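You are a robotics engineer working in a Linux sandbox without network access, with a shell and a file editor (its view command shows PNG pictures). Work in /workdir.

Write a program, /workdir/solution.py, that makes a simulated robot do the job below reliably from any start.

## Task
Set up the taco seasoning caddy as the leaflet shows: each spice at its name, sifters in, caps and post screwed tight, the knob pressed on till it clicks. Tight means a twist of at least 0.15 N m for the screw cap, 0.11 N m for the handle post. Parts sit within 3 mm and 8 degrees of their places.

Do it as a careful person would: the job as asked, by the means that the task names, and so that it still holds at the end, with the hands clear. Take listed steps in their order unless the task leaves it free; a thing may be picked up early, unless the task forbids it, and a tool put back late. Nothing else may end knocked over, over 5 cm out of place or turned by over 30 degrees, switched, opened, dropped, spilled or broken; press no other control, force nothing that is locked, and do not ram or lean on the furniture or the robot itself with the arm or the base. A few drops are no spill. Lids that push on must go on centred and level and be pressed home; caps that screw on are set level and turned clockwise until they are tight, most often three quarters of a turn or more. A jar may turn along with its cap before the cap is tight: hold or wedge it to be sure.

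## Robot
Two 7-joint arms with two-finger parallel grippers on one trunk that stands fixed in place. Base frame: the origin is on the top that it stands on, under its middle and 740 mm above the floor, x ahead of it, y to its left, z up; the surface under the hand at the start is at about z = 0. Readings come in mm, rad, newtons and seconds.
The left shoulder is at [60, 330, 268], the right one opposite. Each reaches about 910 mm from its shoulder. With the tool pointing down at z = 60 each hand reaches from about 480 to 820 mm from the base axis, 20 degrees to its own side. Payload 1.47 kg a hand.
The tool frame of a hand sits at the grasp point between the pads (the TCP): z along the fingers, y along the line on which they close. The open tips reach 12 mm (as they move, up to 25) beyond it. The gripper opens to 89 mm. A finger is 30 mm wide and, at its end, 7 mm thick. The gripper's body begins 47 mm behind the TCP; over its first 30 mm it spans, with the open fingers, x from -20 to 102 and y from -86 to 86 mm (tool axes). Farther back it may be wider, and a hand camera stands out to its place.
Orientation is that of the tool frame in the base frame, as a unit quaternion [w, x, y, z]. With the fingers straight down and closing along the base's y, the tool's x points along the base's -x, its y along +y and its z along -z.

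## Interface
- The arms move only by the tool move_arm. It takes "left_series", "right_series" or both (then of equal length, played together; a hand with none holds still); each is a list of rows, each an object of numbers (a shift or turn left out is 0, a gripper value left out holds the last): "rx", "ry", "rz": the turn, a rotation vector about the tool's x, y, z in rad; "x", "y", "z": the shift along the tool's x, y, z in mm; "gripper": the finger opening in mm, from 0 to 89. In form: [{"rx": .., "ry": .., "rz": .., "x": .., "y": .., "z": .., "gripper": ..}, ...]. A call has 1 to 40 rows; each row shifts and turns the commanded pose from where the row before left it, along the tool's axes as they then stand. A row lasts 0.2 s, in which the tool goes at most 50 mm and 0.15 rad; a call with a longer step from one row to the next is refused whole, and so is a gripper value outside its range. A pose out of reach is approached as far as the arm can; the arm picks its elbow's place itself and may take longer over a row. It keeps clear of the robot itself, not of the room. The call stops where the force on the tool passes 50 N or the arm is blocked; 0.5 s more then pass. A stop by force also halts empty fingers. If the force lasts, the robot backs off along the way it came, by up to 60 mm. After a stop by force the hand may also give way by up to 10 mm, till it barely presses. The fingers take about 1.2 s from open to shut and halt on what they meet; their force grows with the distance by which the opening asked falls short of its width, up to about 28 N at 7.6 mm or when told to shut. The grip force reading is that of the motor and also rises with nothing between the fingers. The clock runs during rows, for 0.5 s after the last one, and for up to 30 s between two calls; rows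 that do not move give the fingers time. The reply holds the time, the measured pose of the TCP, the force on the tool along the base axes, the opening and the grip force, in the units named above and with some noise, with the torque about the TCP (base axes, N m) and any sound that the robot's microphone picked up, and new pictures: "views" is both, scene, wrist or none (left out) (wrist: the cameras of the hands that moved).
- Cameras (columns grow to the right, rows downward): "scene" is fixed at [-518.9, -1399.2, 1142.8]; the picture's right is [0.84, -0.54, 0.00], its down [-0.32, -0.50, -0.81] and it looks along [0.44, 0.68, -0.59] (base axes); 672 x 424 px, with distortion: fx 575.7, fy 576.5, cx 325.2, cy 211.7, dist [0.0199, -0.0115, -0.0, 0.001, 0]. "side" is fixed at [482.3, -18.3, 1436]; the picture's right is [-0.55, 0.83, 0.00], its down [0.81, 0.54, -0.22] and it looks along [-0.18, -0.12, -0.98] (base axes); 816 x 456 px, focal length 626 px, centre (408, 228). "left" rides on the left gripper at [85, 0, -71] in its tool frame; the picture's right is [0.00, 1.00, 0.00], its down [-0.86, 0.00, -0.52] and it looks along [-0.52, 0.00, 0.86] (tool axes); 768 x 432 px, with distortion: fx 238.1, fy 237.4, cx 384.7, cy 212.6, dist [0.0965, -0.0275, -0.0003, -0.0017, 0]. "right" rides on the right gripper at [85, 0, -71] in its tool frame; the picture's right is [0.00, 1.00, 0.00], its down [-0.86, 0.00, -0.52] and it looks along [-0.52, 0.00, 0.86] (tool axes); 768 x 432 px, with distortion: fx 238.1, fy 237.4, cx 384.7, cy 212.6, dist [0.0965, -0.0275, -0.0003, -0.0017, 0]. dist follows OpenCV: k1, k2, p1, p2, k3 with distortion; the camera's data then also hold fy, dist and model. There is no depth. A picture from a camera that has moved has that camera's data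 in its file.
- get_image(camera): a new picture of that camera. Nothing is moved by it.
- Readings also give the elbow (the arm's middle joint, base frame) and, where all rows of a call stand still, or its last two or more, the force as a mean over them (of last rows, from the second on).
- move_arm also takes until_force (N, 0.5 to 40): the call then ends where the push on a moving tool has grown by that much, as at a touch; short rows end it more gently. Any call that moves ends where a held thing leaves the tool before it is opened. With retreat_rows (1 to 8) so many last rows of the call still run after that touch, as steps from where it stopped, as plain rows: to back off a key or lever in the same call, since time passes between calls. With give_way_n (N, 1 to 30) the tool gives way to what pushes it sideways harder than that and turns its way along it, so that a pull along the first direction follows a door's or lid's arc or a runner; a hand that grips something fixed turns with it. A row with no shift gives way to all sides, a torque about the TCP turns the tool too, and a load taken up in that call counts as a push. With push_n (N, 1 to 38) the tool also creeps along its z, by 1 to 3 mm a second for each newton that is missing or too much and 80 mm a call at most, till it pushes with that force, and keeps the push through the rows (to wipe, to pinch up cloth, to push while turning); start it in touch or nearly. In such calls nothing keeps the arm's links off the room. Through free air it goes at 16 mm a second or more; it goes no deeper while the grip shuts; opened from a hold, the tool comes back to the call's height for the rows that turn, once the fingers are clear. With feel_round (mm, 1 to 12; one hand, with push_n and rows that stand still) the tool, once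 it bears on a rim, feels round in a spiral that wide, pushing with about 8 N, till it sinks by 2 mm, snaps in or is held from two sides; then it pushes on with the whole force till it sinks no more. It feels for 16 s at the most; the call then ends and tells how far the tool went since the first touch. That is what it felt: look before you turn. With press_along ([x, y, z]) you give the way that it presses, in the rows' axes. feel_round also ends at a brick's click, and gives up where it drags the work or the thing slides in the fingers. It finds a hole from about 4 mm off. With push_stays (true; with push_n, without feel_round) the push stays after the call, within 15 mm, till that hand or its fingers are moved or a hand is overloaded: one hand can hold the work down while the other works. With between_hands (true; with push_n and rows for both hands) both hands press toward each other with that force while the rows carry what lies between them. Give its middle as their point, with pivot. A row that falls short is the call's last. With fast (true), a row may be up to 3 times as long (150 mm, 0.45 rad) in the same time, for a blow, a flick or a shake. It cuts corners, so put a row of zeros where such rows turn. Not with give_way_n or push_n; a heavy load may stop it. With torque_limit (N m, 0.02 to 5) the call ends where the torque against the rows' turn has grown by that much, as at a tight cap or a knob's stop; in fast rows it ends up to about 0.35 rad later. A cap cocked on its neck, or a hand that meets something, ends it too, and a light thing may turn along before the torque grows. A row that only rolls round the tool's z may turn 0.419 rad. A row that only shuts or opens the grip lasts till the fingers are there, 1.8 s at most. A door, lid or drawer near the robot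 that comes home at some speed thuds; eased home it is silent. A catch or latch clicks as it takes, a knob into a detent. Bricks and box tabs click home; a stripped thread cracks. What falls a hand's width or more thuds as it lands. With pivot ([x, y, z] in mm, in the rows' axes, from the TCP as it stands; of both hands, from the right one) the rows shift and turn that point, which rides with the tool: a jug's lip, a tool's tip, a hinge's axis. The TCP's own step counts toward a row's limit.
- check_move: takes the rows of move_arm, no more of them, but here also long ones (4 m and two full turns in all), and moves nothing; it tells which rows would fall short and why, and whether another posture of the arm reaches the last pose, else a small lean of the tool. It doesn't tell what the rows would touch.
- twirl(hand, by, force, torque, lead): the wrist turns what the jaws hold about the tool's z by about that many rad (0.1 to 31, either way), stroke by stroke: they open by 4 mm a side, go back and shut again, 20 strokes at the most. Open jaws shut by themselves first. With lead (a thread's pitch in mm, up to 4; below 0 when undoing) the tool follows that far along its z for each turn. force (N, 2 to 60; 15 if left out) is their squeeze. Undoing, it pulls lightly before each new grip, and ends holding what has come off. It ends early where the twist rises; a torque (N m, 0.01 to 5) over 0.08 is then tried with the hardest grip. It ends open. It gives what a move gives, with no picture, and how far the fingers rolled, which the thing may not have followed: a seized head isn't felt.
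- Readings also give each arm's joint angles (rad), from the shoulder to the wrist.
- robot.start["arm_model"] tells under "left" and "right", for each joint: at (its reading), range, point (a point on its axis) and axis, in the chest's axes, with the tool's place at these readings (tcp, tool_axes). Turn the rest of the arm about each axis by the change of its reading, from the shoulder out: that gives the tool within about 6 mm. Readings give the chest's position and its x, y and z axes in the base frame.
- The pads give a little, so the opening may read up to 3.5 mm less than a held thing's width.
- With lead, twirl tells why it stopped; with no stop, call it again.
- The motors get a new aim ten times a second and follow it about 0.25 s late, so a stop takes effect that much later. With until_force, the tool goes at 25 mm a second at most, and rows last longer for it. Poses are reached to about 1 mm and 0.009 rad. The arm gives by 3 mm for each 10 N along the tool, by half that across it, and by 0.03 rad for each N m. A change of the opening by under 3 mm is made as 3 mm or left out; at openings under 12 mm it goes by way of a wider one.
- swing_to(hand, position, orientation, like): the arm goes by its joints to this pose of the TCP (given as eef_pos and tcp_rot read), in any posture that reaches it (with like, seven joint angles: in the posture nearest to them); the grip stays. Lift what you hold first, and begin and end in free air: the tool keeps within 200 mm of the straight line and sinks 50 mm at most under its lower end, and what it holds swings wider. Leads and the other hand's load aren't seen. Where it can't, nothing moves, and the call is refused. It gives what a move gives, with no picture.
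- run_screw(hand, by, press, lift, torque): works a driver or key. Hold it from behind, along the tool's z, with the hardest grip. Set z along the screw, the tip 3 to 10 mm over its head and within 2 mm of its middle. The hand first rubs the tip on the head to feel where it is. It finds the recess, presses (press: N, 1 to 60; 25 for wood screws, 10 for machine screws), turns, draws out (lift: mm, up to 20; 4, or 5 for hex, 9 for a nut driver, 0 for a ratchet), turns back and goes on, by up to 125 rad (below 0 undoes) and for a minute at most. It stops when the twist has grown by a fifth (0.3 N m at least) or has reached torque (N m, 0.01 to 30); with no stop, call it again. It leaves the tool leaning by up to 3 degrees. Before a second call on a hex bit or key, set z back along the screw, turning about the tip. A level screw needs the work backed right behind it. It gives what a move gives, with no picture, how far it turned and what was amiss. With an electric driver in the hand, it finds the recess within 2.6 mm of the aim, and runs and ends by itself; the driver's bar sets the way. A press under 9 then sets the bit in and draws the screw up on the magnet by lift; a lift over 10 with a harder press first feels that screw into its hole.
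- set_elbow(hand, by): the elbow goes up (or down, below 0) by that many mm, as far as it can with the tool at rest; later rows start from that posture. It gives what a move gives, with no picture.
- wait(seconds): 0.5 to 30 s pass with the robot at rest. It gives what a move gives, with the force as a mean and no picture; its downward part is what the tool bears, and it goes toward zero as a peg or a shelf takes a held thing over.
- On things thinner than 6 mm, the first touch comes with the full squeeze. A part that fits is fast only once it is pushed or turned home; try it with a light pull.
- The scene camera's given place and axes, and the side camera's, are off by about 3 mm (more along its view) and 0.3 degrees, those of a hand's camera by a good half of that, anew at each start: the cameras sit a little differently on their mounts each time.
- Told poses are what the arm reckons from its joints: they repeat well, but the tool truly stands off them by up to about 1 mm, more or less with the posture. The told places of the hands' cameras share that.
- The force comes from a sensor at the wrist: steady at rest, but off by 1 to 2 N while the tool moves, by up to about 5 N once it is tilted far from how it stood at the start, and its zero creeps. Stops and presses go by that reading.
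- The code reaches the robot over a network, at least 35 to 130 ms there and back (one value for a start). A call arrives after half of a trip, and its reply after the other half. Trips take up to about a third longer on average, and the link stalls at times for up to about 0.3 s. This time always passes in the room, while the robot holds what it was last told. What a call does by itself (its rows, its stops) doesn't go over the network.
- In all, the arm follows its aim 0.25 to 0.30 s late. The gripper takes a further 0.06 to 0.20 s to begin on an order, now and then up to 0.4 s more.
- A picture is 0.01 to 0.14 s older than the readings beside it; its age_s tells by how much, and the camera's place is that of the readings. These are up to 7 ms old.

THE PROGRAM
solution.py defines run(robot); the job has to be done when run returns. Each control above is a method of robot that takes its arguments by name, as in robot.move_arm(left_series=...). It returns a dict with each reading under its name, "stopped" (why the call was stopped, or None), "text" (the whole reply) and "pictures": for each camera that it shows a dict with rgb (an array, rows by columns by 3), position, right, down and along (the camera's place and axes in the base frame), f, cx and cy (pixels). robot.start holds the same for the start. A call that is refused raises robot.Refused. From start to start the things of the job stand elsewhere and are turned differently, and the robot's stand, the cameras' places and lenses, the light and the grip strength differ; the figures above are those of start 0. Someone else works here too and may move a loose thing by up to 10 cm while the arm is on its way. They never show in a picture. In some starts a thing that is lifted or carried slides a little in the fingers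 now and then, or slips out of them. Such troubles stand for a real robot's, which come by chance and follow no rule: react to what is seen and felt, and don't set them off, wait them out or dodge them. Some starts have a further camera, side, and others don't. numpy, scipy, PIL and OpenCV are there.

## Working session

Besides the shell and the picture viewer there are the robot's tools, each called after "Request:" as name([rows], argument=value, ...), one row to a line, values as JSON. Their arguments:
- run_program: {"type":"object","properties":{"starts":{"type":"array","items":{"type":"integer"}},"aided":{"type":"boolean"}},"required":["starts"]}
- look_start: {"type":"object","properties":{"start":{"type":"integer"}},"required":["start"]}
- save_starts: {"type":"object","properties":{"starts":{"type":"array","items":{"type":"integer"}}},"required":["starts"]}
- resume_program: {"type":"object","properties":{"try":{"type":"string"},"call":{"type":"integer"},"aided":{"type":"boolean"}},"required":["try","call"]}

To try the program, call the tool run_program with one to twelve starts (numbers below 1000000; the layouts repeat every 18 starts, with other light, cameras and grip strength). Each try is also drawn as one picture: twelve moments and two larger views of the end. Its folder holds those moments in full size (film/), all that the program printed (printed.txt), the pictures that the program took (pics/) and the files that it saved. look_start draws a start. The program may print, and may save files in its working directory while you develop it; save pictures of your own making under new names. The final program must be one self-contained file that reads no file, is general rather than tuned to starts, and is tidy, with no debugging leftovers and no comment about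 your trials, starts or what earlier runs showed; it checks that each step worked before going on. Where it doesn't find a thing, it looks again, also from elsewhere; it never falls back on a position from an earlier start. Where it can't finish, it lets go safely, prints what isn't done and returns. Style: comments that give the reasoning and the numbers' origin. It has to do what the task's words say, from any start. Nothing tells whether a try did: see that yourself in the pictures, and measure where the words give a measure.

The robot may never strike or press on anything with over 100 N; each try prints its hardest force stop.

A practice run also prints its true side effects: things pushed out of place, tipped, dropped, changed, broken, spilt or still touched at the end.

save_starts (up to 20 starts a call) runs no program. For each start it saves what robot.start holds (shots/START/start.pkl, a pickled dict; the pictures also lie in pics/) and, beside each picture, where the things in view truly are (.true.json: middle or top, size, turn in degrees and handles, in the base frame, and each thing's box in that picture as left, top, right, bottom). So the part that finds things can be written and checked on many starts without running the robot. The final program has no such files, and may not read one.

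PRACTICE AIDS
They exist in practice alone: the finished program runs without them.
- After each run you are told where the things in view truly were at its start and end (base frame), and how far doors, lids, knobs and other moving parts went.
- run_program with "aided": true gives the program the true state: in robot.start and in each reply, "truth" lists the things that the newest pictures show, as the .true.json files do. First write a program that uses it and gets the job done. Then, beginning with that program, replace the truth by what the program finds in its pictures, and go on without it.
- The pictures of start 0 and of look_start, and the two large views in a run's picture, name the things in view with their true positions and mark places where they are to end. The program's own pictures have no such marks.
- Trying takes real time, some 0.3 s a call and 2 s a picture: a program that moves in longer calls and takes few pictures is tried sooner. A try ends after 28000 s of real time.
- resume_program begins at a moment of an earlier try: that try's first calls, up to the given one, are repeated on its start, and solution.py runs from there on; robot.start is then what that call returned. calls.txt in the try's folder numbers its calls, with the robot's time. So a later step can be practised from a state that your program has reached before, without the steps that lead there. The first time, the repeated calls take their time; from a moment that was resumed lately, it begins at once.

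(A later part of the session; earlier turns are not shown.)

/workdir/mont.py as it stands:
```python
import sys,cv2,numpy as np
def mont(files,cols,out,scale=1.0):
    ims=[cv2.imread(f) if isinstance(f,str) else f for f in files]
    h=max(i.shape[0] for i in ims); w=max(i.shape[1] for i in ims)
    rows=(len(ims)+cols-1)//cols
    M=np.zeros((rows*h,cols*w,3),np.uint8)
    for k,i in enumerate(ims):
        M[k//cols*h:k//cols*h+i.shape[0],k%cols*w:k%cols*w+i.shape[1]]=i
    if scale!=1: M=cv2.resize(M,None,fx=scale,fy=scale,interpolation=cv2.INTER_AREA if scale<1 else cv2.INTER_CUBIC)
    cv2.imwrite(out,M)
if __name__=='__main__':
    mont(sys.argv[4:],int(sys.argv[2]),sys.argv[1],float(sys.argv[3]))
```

View /workdir/tmp/m1.png

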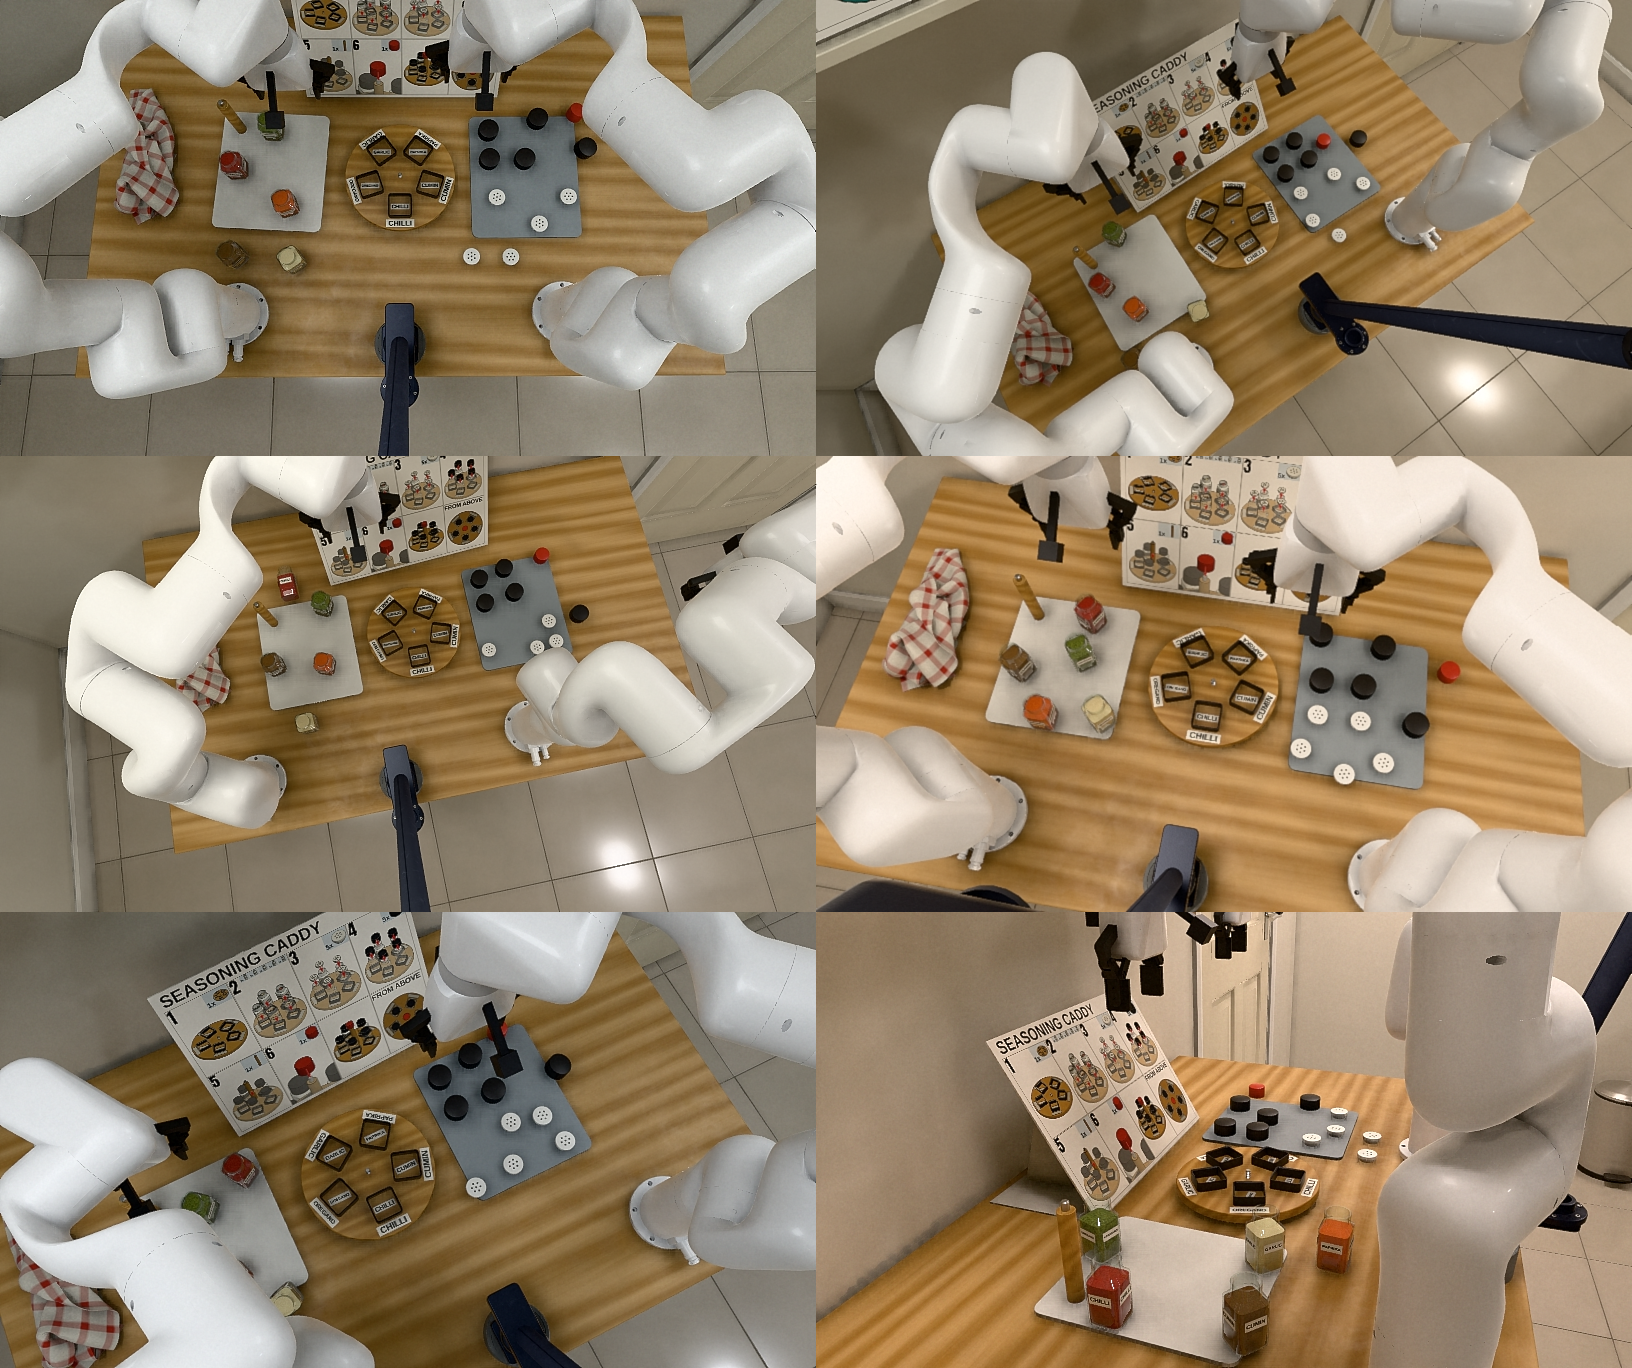

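View /workdir/tmp/m2.png

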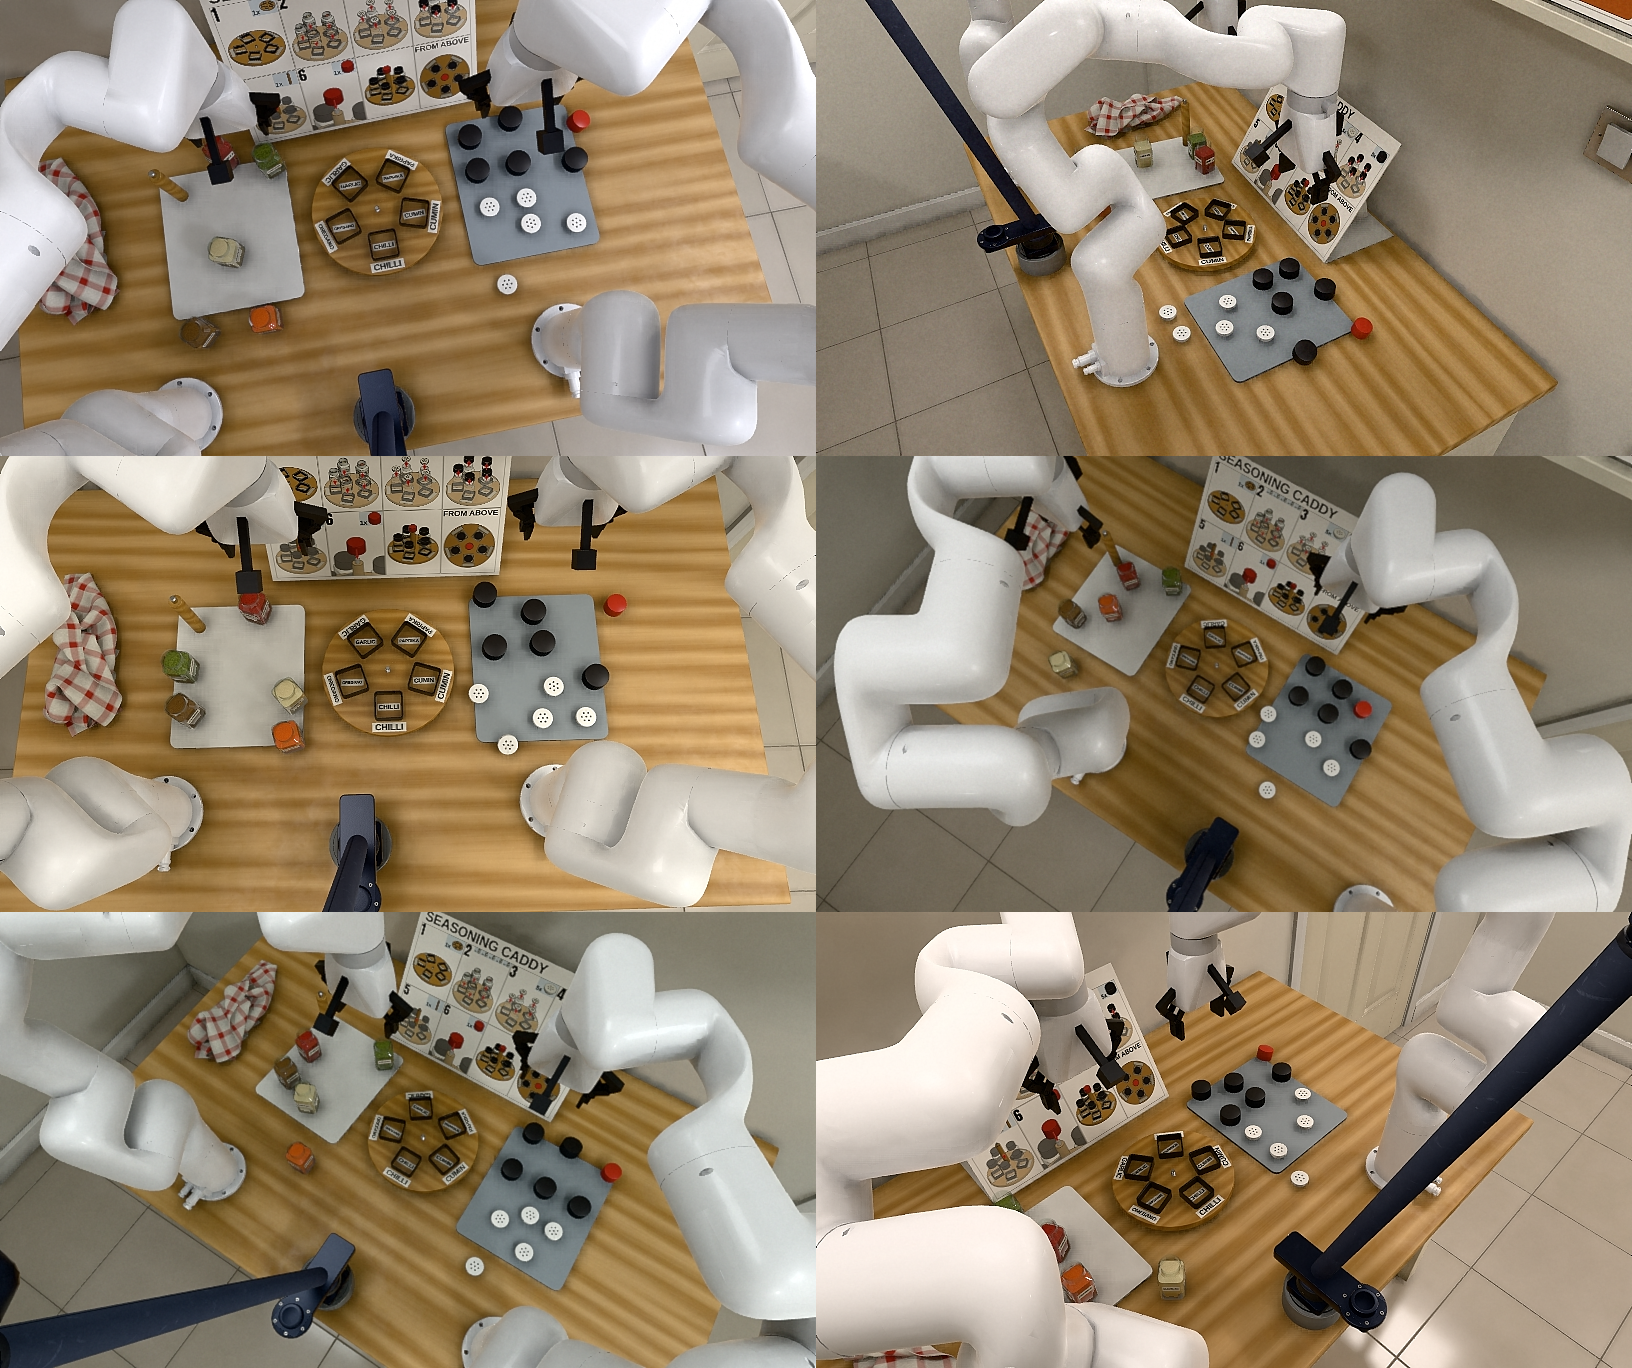

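```bash
cd /workdir
cat > base.py <<'E'
import time, pickle, os, sys
import numpy as np
from scipy.spatial.transform import Rotation as Rot

def quat2R(q): return Rot.from_quat([q[1],q[2],q[3],q[0]]).as_matrix()
def R2quat(R):
    q=Rot.from_matrix(R).as_quat(); return [float(q[3]),float(q[0]),float(q[1]),float(q[2])]
def down(yaw_deg, pitch_deg=0):
    a=np.radians(yaw_deg)
    x=np.array([np.cos(a),np.sin(a),0]); z=np.array([0,0,-1.]); y=np.cross(z,x)
    return np.column_stack([x,y,z])@Rot.from_euler('y',pitch_deg,degrees=True).as_matrix()
class Bot:
    def __init__(s,robot):
        s.r=robot; s.last=robot.start; s.n=0
    def pose(s,h): return np.array(s.last[h+'_eef_pos'],float), quat2R(s.last[h+'_tcp_rot'])
    def rows(s,h,p,R,step=45,rstep=0.14,grip=None,frm=None):
        p0,R0=frm if frm is not None else s.pose(h)
        p=np.array(p,float)
        rv=Rot.from_matrix(R0.T@R).as_rotvec()
        n=max(1,int(np.ceil(max(np.linalg.norm(p-p0)/step,np.linalg.norm(rv)/rstep))))
        out=[];Rc=R0
        for i in range(n):
            d=Rc.T@((p-p0)/n)
            row=dict(x=d[0],y=d[1],z=d[2],rx=rv[0]/n,ry=rv[1]/n,rz=rv[2]/n)
            row={k:float(v) for k,v in row.items()}
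            if grip is not None: row['gripper']=grip
            out.append(row); Rc=Rc@Rot.from_rotvec(rv/n).as_matrix()
        return out
    def move(s,h,rows,**kw):
        t=time.time()
        s.last=s.r.move_arm(**{h+'_series':rows},**kw)
        L=s.last
        print(f"[{time.time()-t:.1f}s] t={L['t']} {h} n={len(rows)} {kw} pos={L[h+'_eef_pos']} F={L[h+'_wrist_force']} T={L[h+'_torque']} w={L[h+'_gripper_width']} gf={L[h+'_gripper_force']} stopped={L['stopped']}")
        return L
    def go(s,h,p,R,step=45,grip=None,**kw):
        return s.move(h,s.rows(h,p,R,step=step,grip=grip),**kw)
    def swing(s,h,p,R,like=None):
        t=time.time()
        kw={} if like is None else {'like':[float(v) for v in like]}
        try:
            s.last=s.r.swing_to(hand=h,position=[float(v) for v in p],orientation=R2quat(R),**kw)
            L=s.last
            print(f"[{time.time()-t:.1f}s] swing t={L['t']} {h} pos={L[h+'_eef_pos']} q={L[h+'_joint angles']} stopped={L['stopped']}")
            return True
        except s.r.Refused as e:
            print('swing refused',h,p,e); return False
    def pic(s,cam,name):
        t=time.time()
        r=s.r.get_image(camera=cam)
        p=dict(r['pictures'][cam]); p['state']={k:v for k,v in s.last.items() if k not in('pictures','text','arm_model')}
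        p['truth']=r.get('truth')
        pickle.dump(p,open(name+'.pkl','wb'))
        print(f"[{time.time()-t:.1f}s] pic {name}")
        return r
E
cat > exp.py <<'E'
def run(robot):
    print(os.getcwd(), os.listdir('.'), os.path.exists('/workdir/base.py'))
    print([m for m in dir(robot) if not m.startswith('_')])
    b=Bot(robot)
    print(robot.start.get('truth'))
    r=b.go('left',[330,200,300],down(180)); print(r['text'])
    r=b.go('left',[300,100,200],down(200)); print(r['text'])
    r=b.pic('left','a'); print(r.keys()); print(r['text'])
    b.go('left',[330,10,120],down(200))
    b.pic('left','b')
    b.go('left',[420,140,200],down(200))
    b.pic('left','c')
    b.go('right',[360,-400,200],down(170))
    b.pic('right','d')
    b.go('right',[360,-400,80],down(170))
    b.pic('right','e')
    for p,R in [([173,-367,10],down(0)),([175,-441,10],down(-40)),([173,-367,10],down(170)),([220,-330,10],down(170)),([260,-330,10],down(170)),([300,-330,10],down(170))]:
        t=time.time()
        try:
            r=robot.check_move(right_series=b.rows('right',p,R,step=1000,rstep=1.0))
            print(time.time()-t,p,r.keys(),r['text'])
        except robot.Refused as e: print('refused',e)
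E
cat base.py exp.py > solution.py
```

```text
(no output)
```

Request:
run_program(starts=[6], aided=true)

```text
start 6: the program ran to its end; ended at 11 s after 17 calls; force stops 0; side effects: none; picture: runs/002_start6/film.png
truly, at the start (base frame, mm): chilli shaker middle [364.0, 345.0, 48.0], turned -85.0 degrees; cumin shaker middle [178.0, 339.0, 41.0], turned -46.0 degrees; paprika shaker middle [282.0, 235.0, 48.0], turned 19.0 degrees; garlic shaker middle [166.0, 219.0, 41.0], turned 124.0 degrees; oregano shaker middle [450.0, 272.0, 48.0], turned 87.0 degrees; sifter insert middle [299.0, -203.0, 14.0], turned 50.0 degrees; sifter insert middle [175.0, -147.0, 7.0], turned 120.0 degrees; sifter insert middle [242.0, -289.0, 14.0], turned -4.0 degrees; sifter insert middle [300.0, -353.0, 14.0], turned 89.0 degrees; sifter insert middle [174.0, -228.0, 7.0], turned -26.0 degrees; screw cap middle [383.0, -190.0, 19.0], turned -90.0 degrees; screw cap middle [383.0, -265.0, 19.0], turned -90.0 degrees; screw cap middle [407.0, -398.0, 15.0], turned 24.0 degrees; screw cap middle [448.0, -190.0, 19.0], turned -90.0 degrees; screw cap middle [474.0, -297.0, 19.0], turned -44.0 degrees; handle post middle [458.0, 345.0, 76.0], turned -93.0 degrees
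truly, at the end (base frame, mm): chilli shaker middle [364.0, 345.0, 48.0], turned -85.0 degrees; cumin shaker middle [178.0, 339.0, 41.0], turned -46.0 degrees; paprika shaker middle [282.0, 235.0, 48.0], turned 19.0 degrees; garlic shaker middle [166.0, 219.0, 41.0], turned 124.0 degrees; oregano shaker middle [450.0, 272.0, 48.0], turned 87.0 degrees; sifter insert middle [299.0, -203.0, 14.0], turned 50.0 degrees; sifter insert middle [175.0, -147.0, 7.0], turned 120.0 degrees; sifter insert middle [242.0, -289.0, 14.0], turned -4.0 degrees; sifter insert middle [300.0, -353.0, 14.0], turned 89.0 degrees; sifter insert middle [174.0, -228.0, 7.0], turned -26.0 degrees; screw cap middle [383.0, -190.0, 19.0], turned -90.0 degrees; screw cap middle [383.0, -265.0, 19.0], turned -90.0 degrees; screw cap middle [407.0, -398.0, 15.0], turned 24.0 degrees; screw cap middle [448.0, -190.0, 19.0], turned -90.0 degrees; screw cap middle [474.0, -297.0, 19.0], turned -44.0 degrees; handle post middle [458.0, 345.0, 76.0], turned -93.0 degrees
1, 0.0]
right_gripper_width: 88.8
right_gripper_force: 0.0
right_joint angles: [0.918, -0.166, -0.408, 2.047, -0.07, 1.248, -2.604]
right_elbow: [76.0, -343.1, 564.9]
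left joints allow a turn about the tool's z of: [2.094, -5.934]
chest position: [0.1, -0.1, 268.0]
chest axes: [[1.0, 0.0, 0.0], [0.0, 1.0, 0.0], [0.0, 0.0, 1.0]]
[1.2s] pic a
dict_keys(['stopped', 'text', 'taken', 'truth', 'pictures'])
taken
[1.1s] t=4.0 left n=3 {} pos=[329.8, 10.1, 120.6] F=[-0.1, 0.0, 0.0] T=[-0.01, -0.02, 0.0] w=88.8 gf=0.2 stopped=None
[1.0s] pic b
[1.9s] t=6.4 left n=4 {} pos=[419.7, 138.5, 199.5] F=[-0.2, 0.1, 0.0] T=[-0.01, -0.04, 0.0] w=88.8 gf=0.0 stopped=None
[1.4s] pic c
[2.2s] t=9.3 right n=7 {} pos=[360.4, -399.4, 200.6] F=[-0.2, -0.4, -0.2] T=[0.05, -0.03, 0.01] w=88.8 gf=0.2 stopped=None
[1.0s] pic d
[1.3s] t=10.6 right n=3 {} pos=[359.4, -401.0, 80.3] F=[-0.2, -0.3, -0.1] T=[0.04, -0.02, 0.0] w=88.8 gf=0.0 stopped=None
[0.9s] pic e
0.47160840034484863 [173, -367, 10] dict_keys(['stopped', 'text', 'right hand would fall short', 'truth', 'pictures']) right hand would fall short: row 3 (row 3: the arm would meet the robot's body; short by 61.0 mm and 0.908 rad; no clear posture reaches the last pose from here; it does with the tool turned by [-0.192, 0.192, 0.0] rad about the base axes)
0.30335068702697754 [175, -441, 10] dict_keys(['stopped', 'text', 'right hand would fall short', 'truth', 'pictures']) right hand would fall short: row 1, 2, 3 (row 1: joint 7 at its end (1 is at the shoulder); short by 10.0 mm and 0.122 rad; another posture of the arm reaches the last pose)
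0.2743721008300781 [173, -367, 10] dict_keys(['stopped', 'text', 'right hand would fall short', 'truth', 'pictures']) right hand would fall short: row 1 (row 1: the arm would meet the robot's body; short by 81.0 mm and 0.0 rad; no clear posture reaches the last pose from here)
0.2672438621520996 [220, -330, 10] dict_keys(['stopped', 'text', 'right hand would fall short', 'truth', 'pictures']) right hand would fall short: row 1 (row 1: the arm would meet the robot's body; short by 31.0 mm and 0.0 rad; no clear posture reaches the last pose from here; it does with the tool turned by [-0.157, 0.209, 0.0] rad about the base axes)
0.13735508918762207 [260, -330, 10] dict_keys(['stopped', 'text', 'every row is in reach', 'truth', 'pictures']) every row is in reach
0.14902710914611816 [300, -330, 10] dict_keys(['stopped', 'text', 'every row is in reach', 'truth', 'pictures']) every row is in reach
```

```bash
cd /workdir; ls -R runs | head -60; head -c 5000 runs/002_start6/printed.txt | cut -c1-600; cat runs/002_start6/calls.txt | cut -c1-200
```

```text
runs:
002_start6

runs/002_start6:
a.pkl
b.pkl
c.pkl
calls.txt
d.pkl
e.pkl
film
film.png
pics
printed.txt
solution.py

runs/002_start6/film:
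00_0s.png
01_0s.png
02_0s.png
03_6s.png
04_6s.png
05_6s.png
06_6s.png
07_6s.png
08_6s.png
09_11s.png
10_11s.png
11_11s.png

runs/002_start6/pics:
000_left.json
000_left.png
000_right.json
000_right.png
000_scene.json
000_scene.png
000_side.json
000_side.png
003_left.json
003_left.png
005_left.json
005_left.png
008_left.json
008_left.png
010_right.json
010_right.png
012_right.json
012_right.png
/workdir/runs/002_start6 ['.link', 'solution.py', 'printed.txt', 'pics'] True
['Refused', 'start']
[{'name': 'chilli shaker', 'centre': [364.0, 345.0, 48.0], 'size': [42.0, 42.0, 82.0], 'yaw': -85.0, 'tilt': 0, 'foot_top_z': [7.0, 89.0]}, {'name': 'cumin shaker', 'centre': [178.0, 339.0, 41.0], 'size': [42.0, 42.0, 82.0], 'yaw': -46.0, 'tilt': 0, 'foot_top_z': [0.0, 82.0]}, {'name': 'paprika shaker', 'centre': [282.0, 235.0, 48.0], 'size': [42.0, 42.0, 82.0], 'yaw': 19.0, 'tilt': 0, 'foot_top_z': [7.0, 89.0]}, {'name': 'garlic shaker', 'centre': [166.0, 219.0, 41.0], 'size': [42.0, 42.0, 82.0], 'yaw': 124.0, 'tilt': 0, 'foot_top_z': [0.0, 82.0]}, {'name': 'oregano shaker', 'centre': [450.0,
[1.2s] t=1.3 left n=3 {} pos=[330.1, 200.3, 299.8] F=[0.2, 0.3, 0.3] T=[-0.03, 0.03, 0.0] w=88.8 gf=0.0 stopped=None
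t: 1.3
left_eef_pos: [330.1, 200.3, 299.8]
left_tcp_rot: [0.002, 0.001, 1.0, 0.0]
left_wrist_force: [0.2, 0.3, 0.3]
left_torque: [-0.03, 0.03, 0.0]
left_gripper_width: 88.8
left_gripper_force: 0.0
left_joint angles: [1.196, -0.754, -0.531, 2.372, -0.36, 1.456, -2.311]
left_elbow: [22.9, 496.1, 512.9]
right_eef_pos: [444.0, -130.0, 282.7]
right_tcp_rot: [-0.001, 0.0, 1.0, 0.0]
right_wrist_force: [0.0, 0.1, -0.1]
right_torque: [-0.01, 0.0, 0.0]
right_gripper_width: 88.8
right_gripper_force: 0.2
right_joint angles: [0.918, -0.166, -0.408, 2.047, -0.068, 1.25, -2.604]
right_elbow: [76.0, -343.1, 564.9]
left joints allow a turn about the tool's z of: [1.92, -6.283]
chest position: [0.1, -0.1, 268.0]
chest axes: [[1.0, 0.0001, 0.0], [-0.0001, 1.0, 0.0], [0.0, 0.0, 1.0]]
[1.3s] t=2.7 left n=4 {} pos=[299.4, 99.9, 199.9] F=[0.2, 0.3, -0.3] T=[-0.03, 0.03, 0.01] w=88.8 gf=0.0 stopped=None
t: 2.7
left_eef_pos: [299.4, 99.9, 199.9]
left_tcp_rot: [-0.002, -0.177, 0.984, 0.002]
left_wrist_force: [0.2, 0.3, -0.3]
left_torque: [-0.03, 0.03, 0.01]
left_gripper_width: 88.8
left_gripper_force: 0.0
left_joint angles: [1.255, -0.487, -0.45, 2.539, -0.234, 1.063, -1.819]
left_elbow: [51.9, 427.9, 549.0]
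right_eef_pos: [444.0, -130.1, 282.8]
right_tcp_rot: [0.0, 0.0, 1.0, 0.0]
right_wrist_force: [0.1, 0.1, -0.1]
right_torque: [-0.01, 0.01, 0.0]
right_gripper_width: 88.8
right_gripper_force: 0.0
right_joint angles: [0.918, -0.166, -0.408, 2.047, -0.07, 1.248, -2.604]
right_elbow: [76.0, -343.1, 564.9]
left joints allow a turn about the tool's z of: [2.094, -5.934]
chest position: [0.1, -0.1, 268.0]
chest axes: [[1.0, 0.0, 0.0], [0.0, 1.0, 0.0], [0.0, 0.0, 1.0]]
[1.2s] pic a
dict_keys(['stopped', 'text', 'taken', 'truth', 'pictures'])
taken
[1.1s] t=4.0 left n=3 {} pos=[329.8, 10.1, 120.6] F=[-0.1, 0.0, 0.0] T=[-0.01, -0.02, 0.0] w=88.8 gf=0.2 stopped=None
[1.0s] pic b
[1.9s] t=6.4 left n=4 {} pos=[419.7, 138.5, 199.5] F=[-0.2, 0.1, 0.0] T=[-0.01, -0.04, 0.0] w=88.8 gf=0.0 stopped=None
[1.4s] pic c
[2.2s] t=9.3 right n=7 {} pos=[360.4, -399.4, 200.6] F=[-0.2, -0.4, -0.2] T=[0.05, -0.03, 0.01] w=88.8 gf=0.2 stopped=None
[1.0s] pic d
[1.3s] t=10.6 right n=3 {} pos=[359.4, -401.0, 80.3] F=[-0.2, -0.3, -0.1] T=[0.04, -0.02, 0.0] w=88.8 gf=0.0 stopped=None
[0.9s] pic e
0.47160840034484863 [173, -367, 10] dict_keys(['stopped', 'text', 'right hand would fall short', 'truth', 'pictures']) right hand would fall short: row 3 (row 3: the arm would meet the robot's body; short by 61.0 mm and 0.908 rad; no clear posture reaches the last pose from here; it does with
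1 1.3 s move_arm
2 2.7 s move_arm
3 2.8 s get_image
4 4.0 s move_arm
5 4.1 s get_image
6 6.4 s move_arm
7 6.4 s get_image
8 9.3 s move_arm
9 9.4 s get_image
10 10.6 s move_arm
11 10.7 s get_image
12 10.8 s check_move
13 10.8 s check_move
14 10.9 s check_move
15 11.0 s check_move
16 11.1 s check_move
17 11.2 s check_move
```

```bash
cd /workdir; python3 mont.py tmp/m1.png 2 1.25 runs/002_start6/pics/0{03,05,08}_left.png runs/002_start6/pics/0{10,12}_right.png
```

```text
(no output)
```

View /workdir/tmp/m1.png

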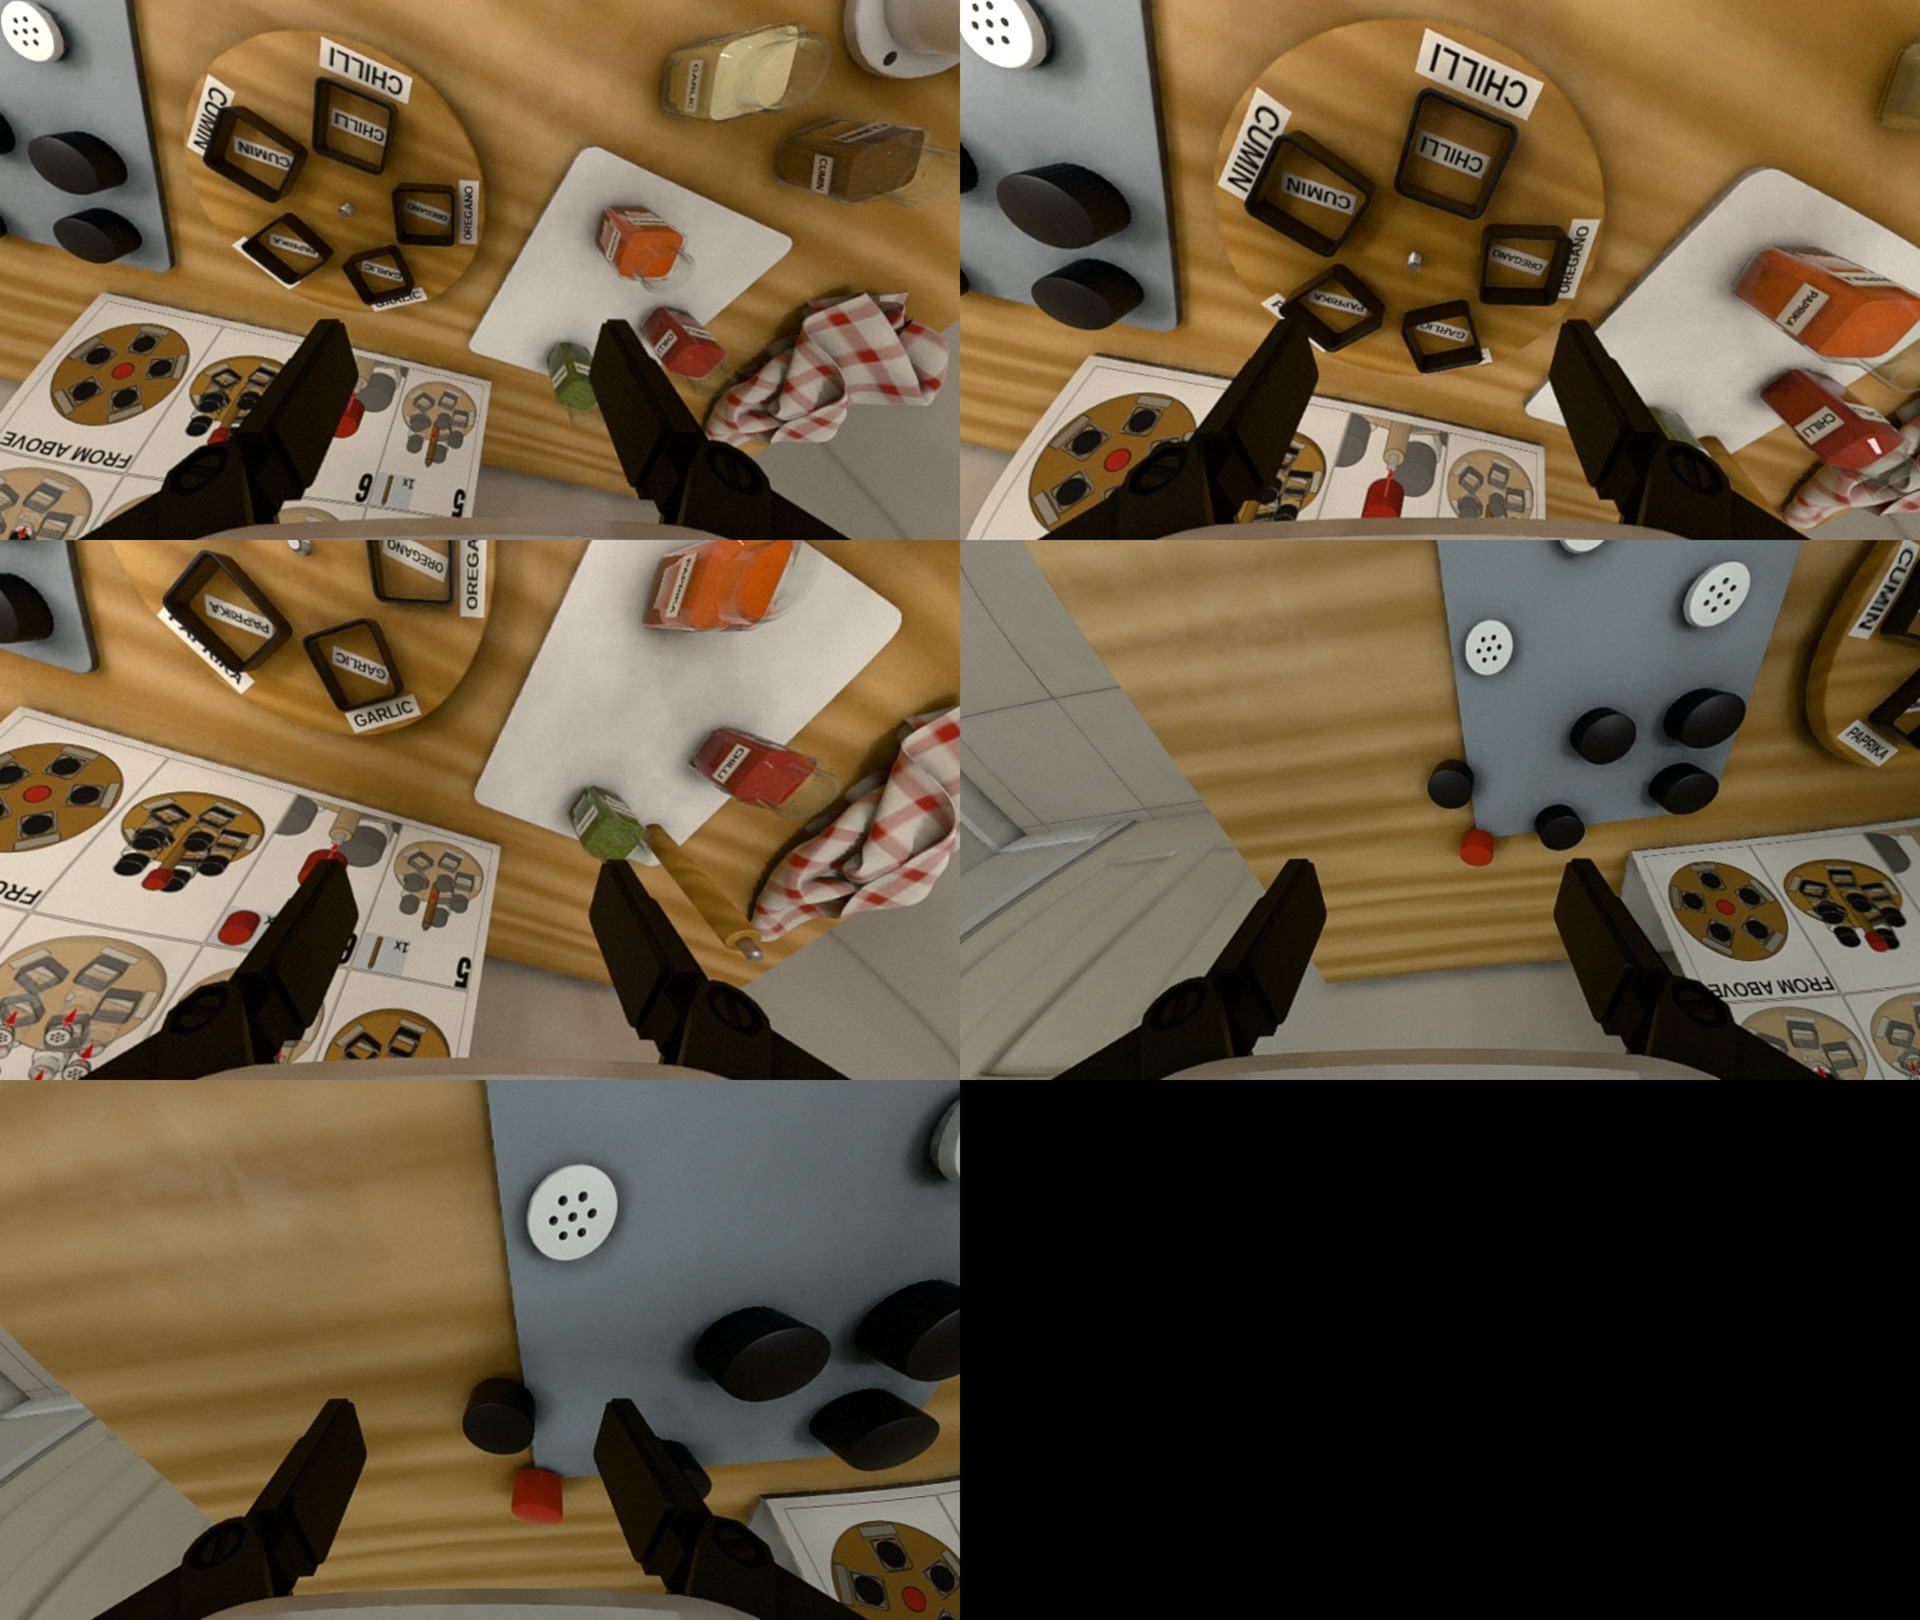

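```bash
cd /workdir; cat > base.py <<'E'
import time, pickle, os, sys
import numpy as np
from scipy.spatial.transform import Rotation as Rot

def quat2R(q): return Rot.from_quat([q[1],q[2],q[3],q[0]]).as_matrix()
def R2quat(R):
    q=Rot.from_matrix(R).as_quat(); return [float(q[3]),float(q[0]),float(q[1]),float(q[2])]
def down(yaw_deg, pitch_deg=0, roll_deg=0):
    a=np.radians(yaw_deg)
    x=np.array([np.cos(a),np.sin(a),0]); z=np.array([0,0,-1.]); y=np.cross(z,x)
    return np.column_stack([x,y,z])@Rot.from_euler('y',pitch_deg,degrees=True).as_matrix()@Rot.from_euler('x',roll_deg,degrees=True).as_matrix()
CAM=np.array([85,0,-71.]); CAMALONG=np.array([-0.515,0,0.857])
def look(target,dist,yaw,elev):
    # camera at yaw side of target, looking at it from elevation elev
    R=down(yaw,elev-59)
    a=R@CAMALONG
    c=np.array(target,float)-a*dist
    return c-R@CAM,R
class Bot:
    def __init__(s,robot):
        s.r=robot; s.last=robot.start; s.n=0
        s.cmd={h:s.pose(h) for h in('left','right')}
    def pose(s,h): return np.array(s.last[h+'_eef_pos'],float), quat2R(s.last[h+'_tcp_rot'])
    def sync(s,h): s.cmd[h]=s.pose(h)
    def rows(s,h,p,R,step=45,rstep=0.14,grip=None,frm=None):
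        p0,R0=frm if frm is not None else s.cmd[h]
        p=np.array(p,float)
        rv=Rot.from_matrix(R0.T@R).as_rotvec()
        n=max(1,int(np.ceil(max(np.linalg.norm(p-p0)/step,np.linalg.norm(rv)/rstep))))
        out=[];Rc=R0
        for i in range(n):
            d=Rc.T@((p-p0)/n)
            row=dict(x=d[0],y=d[1],z=d[2],rx=rv[0]/n,ry=rv[1]/n,rz=rv[2]/n)
            row={k:float(v) for k,v in row.items()}
            if grip is not None: row['gripper']=grip
            out.append(row); Rc=Rc@Rot.from_rotvec(rv/n).as_matrix()
        return out
    def log(s,h,what,t):
        L=s.last
        p,R=s.pose(h)
        extra=[l for l in L['text'].split('\n') if not l.startswith(('t:','left_','right_','chest','left joints','right joints'))]
        e=p-s.cmd[h][0]; er=np.degrees(Rot.from_matrix(R@s.cmd[h][1].T).as_rotvec())
        print(f"[{time.time()-t:.1f}s] t={L['t']} {h} {what} pos={L[h+'_eef_pos']} yaw={np.degrees(np.arctan2(R[1,0],R[0,0])):.1f} e={np.round(e,1)} {np.round(er,1)} F={L[h+'_wrist_force']} T={L[h+'_torque']} w={L[h+'_gripper_width']} gf={L[h+'_gripper_force']} st={L['stopped']} {extra or ''}",flush=True)
    def move(s,h,rows,**kw):
        t=time.time()
        s.last=s.r.move_arm(**{h+'_series':rows},**kw)
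        p,R=s.cmd[h]
        for r in rows:
            p=p+R@np.array([r.get(k,0) for k in 'xyz']); R=R@Rot.from_rotvec([r.get(k,0) for k in('rx','ry','rz')]).as_matrix()
        s.cmd[h]=(p,R)
        s.log(h,f'n={len(rows)} {kw or ""}',t)
        if s.last['stopped'] or 'push_n' in kw or np.linalg.norm(p-s.pose(h)[0])>6: s.sync(h)
        return s.last
    def go(s,h,p,R=None,step=45,grip=None,**kw):
        if R is None: R=s.cmd[h][1]
        rows=s.rows(h,p,R,step=step,grip=grip)
        while len(rows)>40: s.move(h,rows[:40],**kw); rows=rows[40:]
        return s.move(h,rows,**kw)
    def rel(s,h,d,**kw): return s.go(h,s.cmd[h][0]+np.array(d,float),**kw)
    def grip(s,h,w): return s.move(h,[{'gripper':w}])
    def call(s,name,h,**kw):
        t=time.time()
        s.last=getattr(s.r,name)(hand=h,**kw); s.log(h,f'{name} {kw}',t); s.sync(h); return s.last
    def wait(s,h,sec=0.5):
        t=time.time(); s.last=s.r.wait(seconds=sec); s.log(h,'wait',t); return s.last
    def swing(s,h,p,R,like=None):
        t=time.time()
        kw={} if like is None else {'like':[float(v) for v in like]}
        try:
            s.last=s.r.swing_to(hand=h,position=[float(v) for v in p],orientation=R2quat(R),**kw)
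            s.cmd[h]=(np.array(p,float),R)
            s.log(h,f"swing q={s.last[h+'_joint angles']}",t)
            return True
        except s.r.Refused as e:
            print('swing refused',h,p,e); return False
    def pic(s,cam,name):
        t=time.time()
        r=s.r.get_image(camera=cam)
        p=dict(r['pictures'][cam]); p['state']={k:v for k,v in s.last.items() if k not in('pictures','text','arm_model')}
        p['truth']=r.get('truth')
        pickle.dump(p,open(name+'.pkl','wb'))
        return r
E
cat > exp.py <<'E'
def run(robot):
    b=Bot(robot)
    b.go('right',[380,-330,300],down(170))
    C=[350,0,20]
    k=0
    for dist,yaw,elev in [(260,180,90),(260,180,70),(220,230,70),(220,270,70),(220,310,80),(200,180,45),(220,180,30),(150,180,80)]:
        p,R=look(C,dist,yaw,elev)
        print(p,R[:,2])
        if p[2]<110: print('low'); 
        b.go('left',p,R); b.pic('left',f'caddy{k}'); k+=1
    # observer pose: left camera looks toward -y
    b.go('left',[330,100,300],down(200))
    Rl=np.column_stack([[0,0,1],[-1,0,0],[0,-1,0]]).astype(float)
    print(np.linalg.det(Rl))
    Rl=down(90,-59)
    P=np.array([330,-60,330.])
    pl=P-Rl@(CAM+np.array([-0.25,0,0.97])*150)
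    b.swing('left',pl,Rl)
    for name,pos,z,yaw in [('sifter',[299,-203],24,150),('cap',[383,-265],28,160),('knob',None,0,0)]:
        if pos is None: continue
        b.go('right',[*pos,120],down(yaw),grip=62)
        b.go('right',[*pos,z+10])
        b.grip('right',0)
        b.go('right',[*pos,200])
        b.pic('right',name+'_hand')
        b.go('right',P+[0,0,15],down(180)); b.pic('left',name+'_side')
        b.go('right',P,down(180,0,-60)); b.pic('left',name+'_under')
        b.go('right',[*pos,200],down(yaw))
        b.go('right',[*pos,z+12]);b.grip('right',62)
        b.go('right',[*pos,200])
E
cat base.py exp.py > solution.py
```

```text
(no output)
```

Request:
run_program(starts=[6])

```text
start 6: the program ran to its end; ended at 60 s after 45 calls; force stops 0; side effects: none; picture: runs/003_start6/film.png
truly, at the start (base frame, mm): chilli shaker middle [364.0, 345.0, 48.0], turned -85.0 degrees; cumin shaker middle [178.0, 339.0, 41.0], turned -46.0 degrees; paprika shaker middle [282.0, 235.0, 48.0], turned 19.0 degrees; garlic shaker middle [166.0, 219.0, 41.0], turned 124.0 degrees; oregano shaker middle [450.0, 272.0, 48.0], turned 87.0 degrees; sifter insert middle [299.0, -203.0, 14.0], turned 50.0 degrees; sifter insert middle [175.0, -147.0, 7.0], turned 120.0 degrees; sifter insert middle [242.0, -289.0, 14.0], turned -4.0 degrees; sifter insert middle [300.0, -353.0, 14.0], turned 89.0 degrees; sifter insert middle [174.0, -228.0, 7.0], turned -26.0 degrees; screw cap middle [383.0, -190.0, 19.0], turned -90.0 degrees; screw cap middle [383.0, -265.0, 19.0], turned -90.0 degrees; screw cap middle [407.0, -398.0, 15.0], turned 24.0 degrees; screw cap middle [448.0, -190.0, 19.0], turned -90.0 degrees; screw cap middle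 [474.0, -297.0, 19.0], turned -44.0 degrees; handle post middle [458.0, 345.0, 76.0], turned -93.0 degrees
truly, at the end (base frame, mm): chilli shaker middle [364.0, 345.0, 48.0], turned -85.0 degrees; cumin shaker middle [178.0, 339.0, 41.0], turned -46.0 degrees; paprika shaker middle [282.0, 235.0, 48.0], turned 19.0 degrees; garlic shaker middle [166.0, 219.0, 41.0], turned 124.0 degrees; oregano shaker middle [450.0, 272.0, 48.0], turned 87.0 degrees; sifter insert middle [299.0, -204.0, 14.0], turned 51.0 degrees; sifter insert middle [175.0, -147.0, 7.0], turned 120.0 degrees; sifter insert middle [242.0, -289.0, 14.0], turned -4.0 degrees; sifter insert middle [300.0, -353.0, 14.0], turned 89.0 degrees; sifter insert middle [174.0, -228.0, 7.0], turned -26.0 degrees; screw cap middle [383.0, -190.0, 19.0], turned -90.0 degrees; screw cap middle [383.0, -266.0, 19.0], turned -90.0 degrees; screw cap middle [407.0, -398.0, 15.0], turned 24.0 degrees; screw cap middle [448.0, -190.0, 19.0], turned -90.0 degrees; screw cap middle [474.0, -297.0, 19.0], turned -44.0 degrees; handle post middle [458.0, 345.0, 76.0], turned -93.0 degrees
=[-0.3, 0.1, -0.2] T=[-0.01, -0.04, 0.0] w=34.0 gf=27.4 st=None 
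[3.2s] t=36.5 right n=8  pos=[330.3, -60.1, 329.5] yaw=-179.7 e=[ 0.3 -0.1 -0.5] [-0.1 -0.   0.3] F=[-1.0, -0.1, -0.2] T=[0.03, -0.08, -0.13] w=34.0 gf=28.1 st=None 
[3.7s] t=39.0 right n=9  pos=[299.2, -203.4, 200.0] yaw=150.3 e=[ 0.2 -0.4 -0. ] [-0.   0.   0.3] F=[0.0, 0.1, -0.1] T=[-0.03, 0.0, 0.0] w=34.0 gf=27.9 st=None 
[2.4s] t=40.4 right n=4  pos=[298.5, -203.5, 36.0] yaw=149.9 e=[-0.5 -0.5 -0. ] [-0.3  0.1 -0.1] F=[-0.6, 0.2, -0.2] T=[-0.03, -0.08, 0.0] w=34.0 gf=28.4 st=None 
[1.9s] t=41.8 right n=1  pos=[298.6, -203.6, 35.9] yaw=149.9 e=[-0.4 -0.6 -0.1] [-0.3  0.1 -0.1] F=[0.0, 0.1, 0.0] T=[-0.01, 0.0, 0.0] w=62.4 gf=0.1 st=None 
[1.1s] t=43.3 right n=4  pos=[298.9, -203.3, 200.2] yaw=149.9 e=[-0.1 -0.3  0.2] [ 0.1 -0.  -0.1] F=[0.2, 0.3, 0.0] T=[-0.06, 0.03, 0.0] w=62.4 gf=0.0 st=None 
[1.3s] t=44.7 right n=3  pos=[382.7, -265.6, 119.6] yaw=159.7 e=[-0.3 -0.6 -0.4] [-0.1  0.2 -0.3] F=[-0.5, 0.3, 0.0] T=[-0.03, -0.08, 0.0] w=62.4 gf=0.1 st=None 
[1.3s] t=45.7 right n=2  pos=[382.4, -265.7, 38.4] yaw=159.7 e=[-0.6 -0.7  0.4] [-0.1  0.2 -0.3] F=[-0.7, -0.1, 0.5] T=[0.02, -0.09, -0.01] w=62.4 gf=0.1 st=None 
[5.2s] t=47.7 right n=1  pos=[382.3, -265.7, 38.4] yaw=159.7 e=[-0.7 -0.7  0.4] [-0.1  0.1 -0.3] F=[-0.2, -0.4, 0.6] T=[0.04, -0.02, 0.0] w=42.8 gf=27.4 st=None 
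[3.3s] t=49.2 right n=4  pos=[382.6, -265.3, 200.2] yaw=160.0 e=[-0.4 -0.3  0.2] [ 0.   0.1 -0. ] F=[0.2, -0.2, -0.7] T=[0.03, 0.02, 0.0] w=42.8 gf=27.7 st=None 
[3.0s] t=51.3 right n=6  pos=[329.7, -59.1, 345.8] yaw=-179.9 e=[-0.3  0.9  0.8] [-0.2  0.3  0.1] F=[0.0, 0.2, -0.4] T=[-0.02, 0.0, -0.01] w=42.8 gf=27.0 st=None 
[4.2s] t=53.6 right n=8  pos=[329.5, -59.7, 330.1] yaw=-179.8 e=[-0.5  0.3  0.1] [0.  0.1 0.2] F=[-0.8, -0.6, -0.4] T=[0.08, -0.06, -0.11] w=42.8 gf=27.1 st=None 
[3.6s] t=56.0 right n=8  pos=[383.0, -265.5, 200.5] yaw=159.7 e=[-0.  -0.5  0.5] [-0.1  0.  -0.3] F=[-0.2, 0.4, -0.2] T=[-0.06, -0.04, -0.01] w=42.8 gf=26.8 st=None 
[2.6s] t=57.4 right n=4  pos=[382.6, -265.3, 39.7] yaw=159.8 e=[-0.4 -0.3 -0.3] [-0.1  0.1 -0.2] F=[0.5, -0.5, -0.6] T=[0.07, 0.06, -0.01] w=42.8 gf=27.3 st=None 
[2.0s] t=58.6 right n=1  pos=[382.6, -265.1, 39.6] yaw=159.8 e=[-0.4 -0.1 -0.4] [-0.1  0.1 -0.2] F=[0.2, -0.1, 0.1] T=[0.01, 0.02, 0.0] w=62.0 gf=0.1 st=None 
[1.3s] t=60.0 right n=4  pos=[382.9, -264.9, 201.2] yaw=159.9 e=[-0.1  0.1  1.2] [ 0.1 -0.1 -0.1] F=[-0.3, -0.2, 0.3] T=[0.03, -0.06, -0.01] w=62.0 gf=0.1 st=None
```

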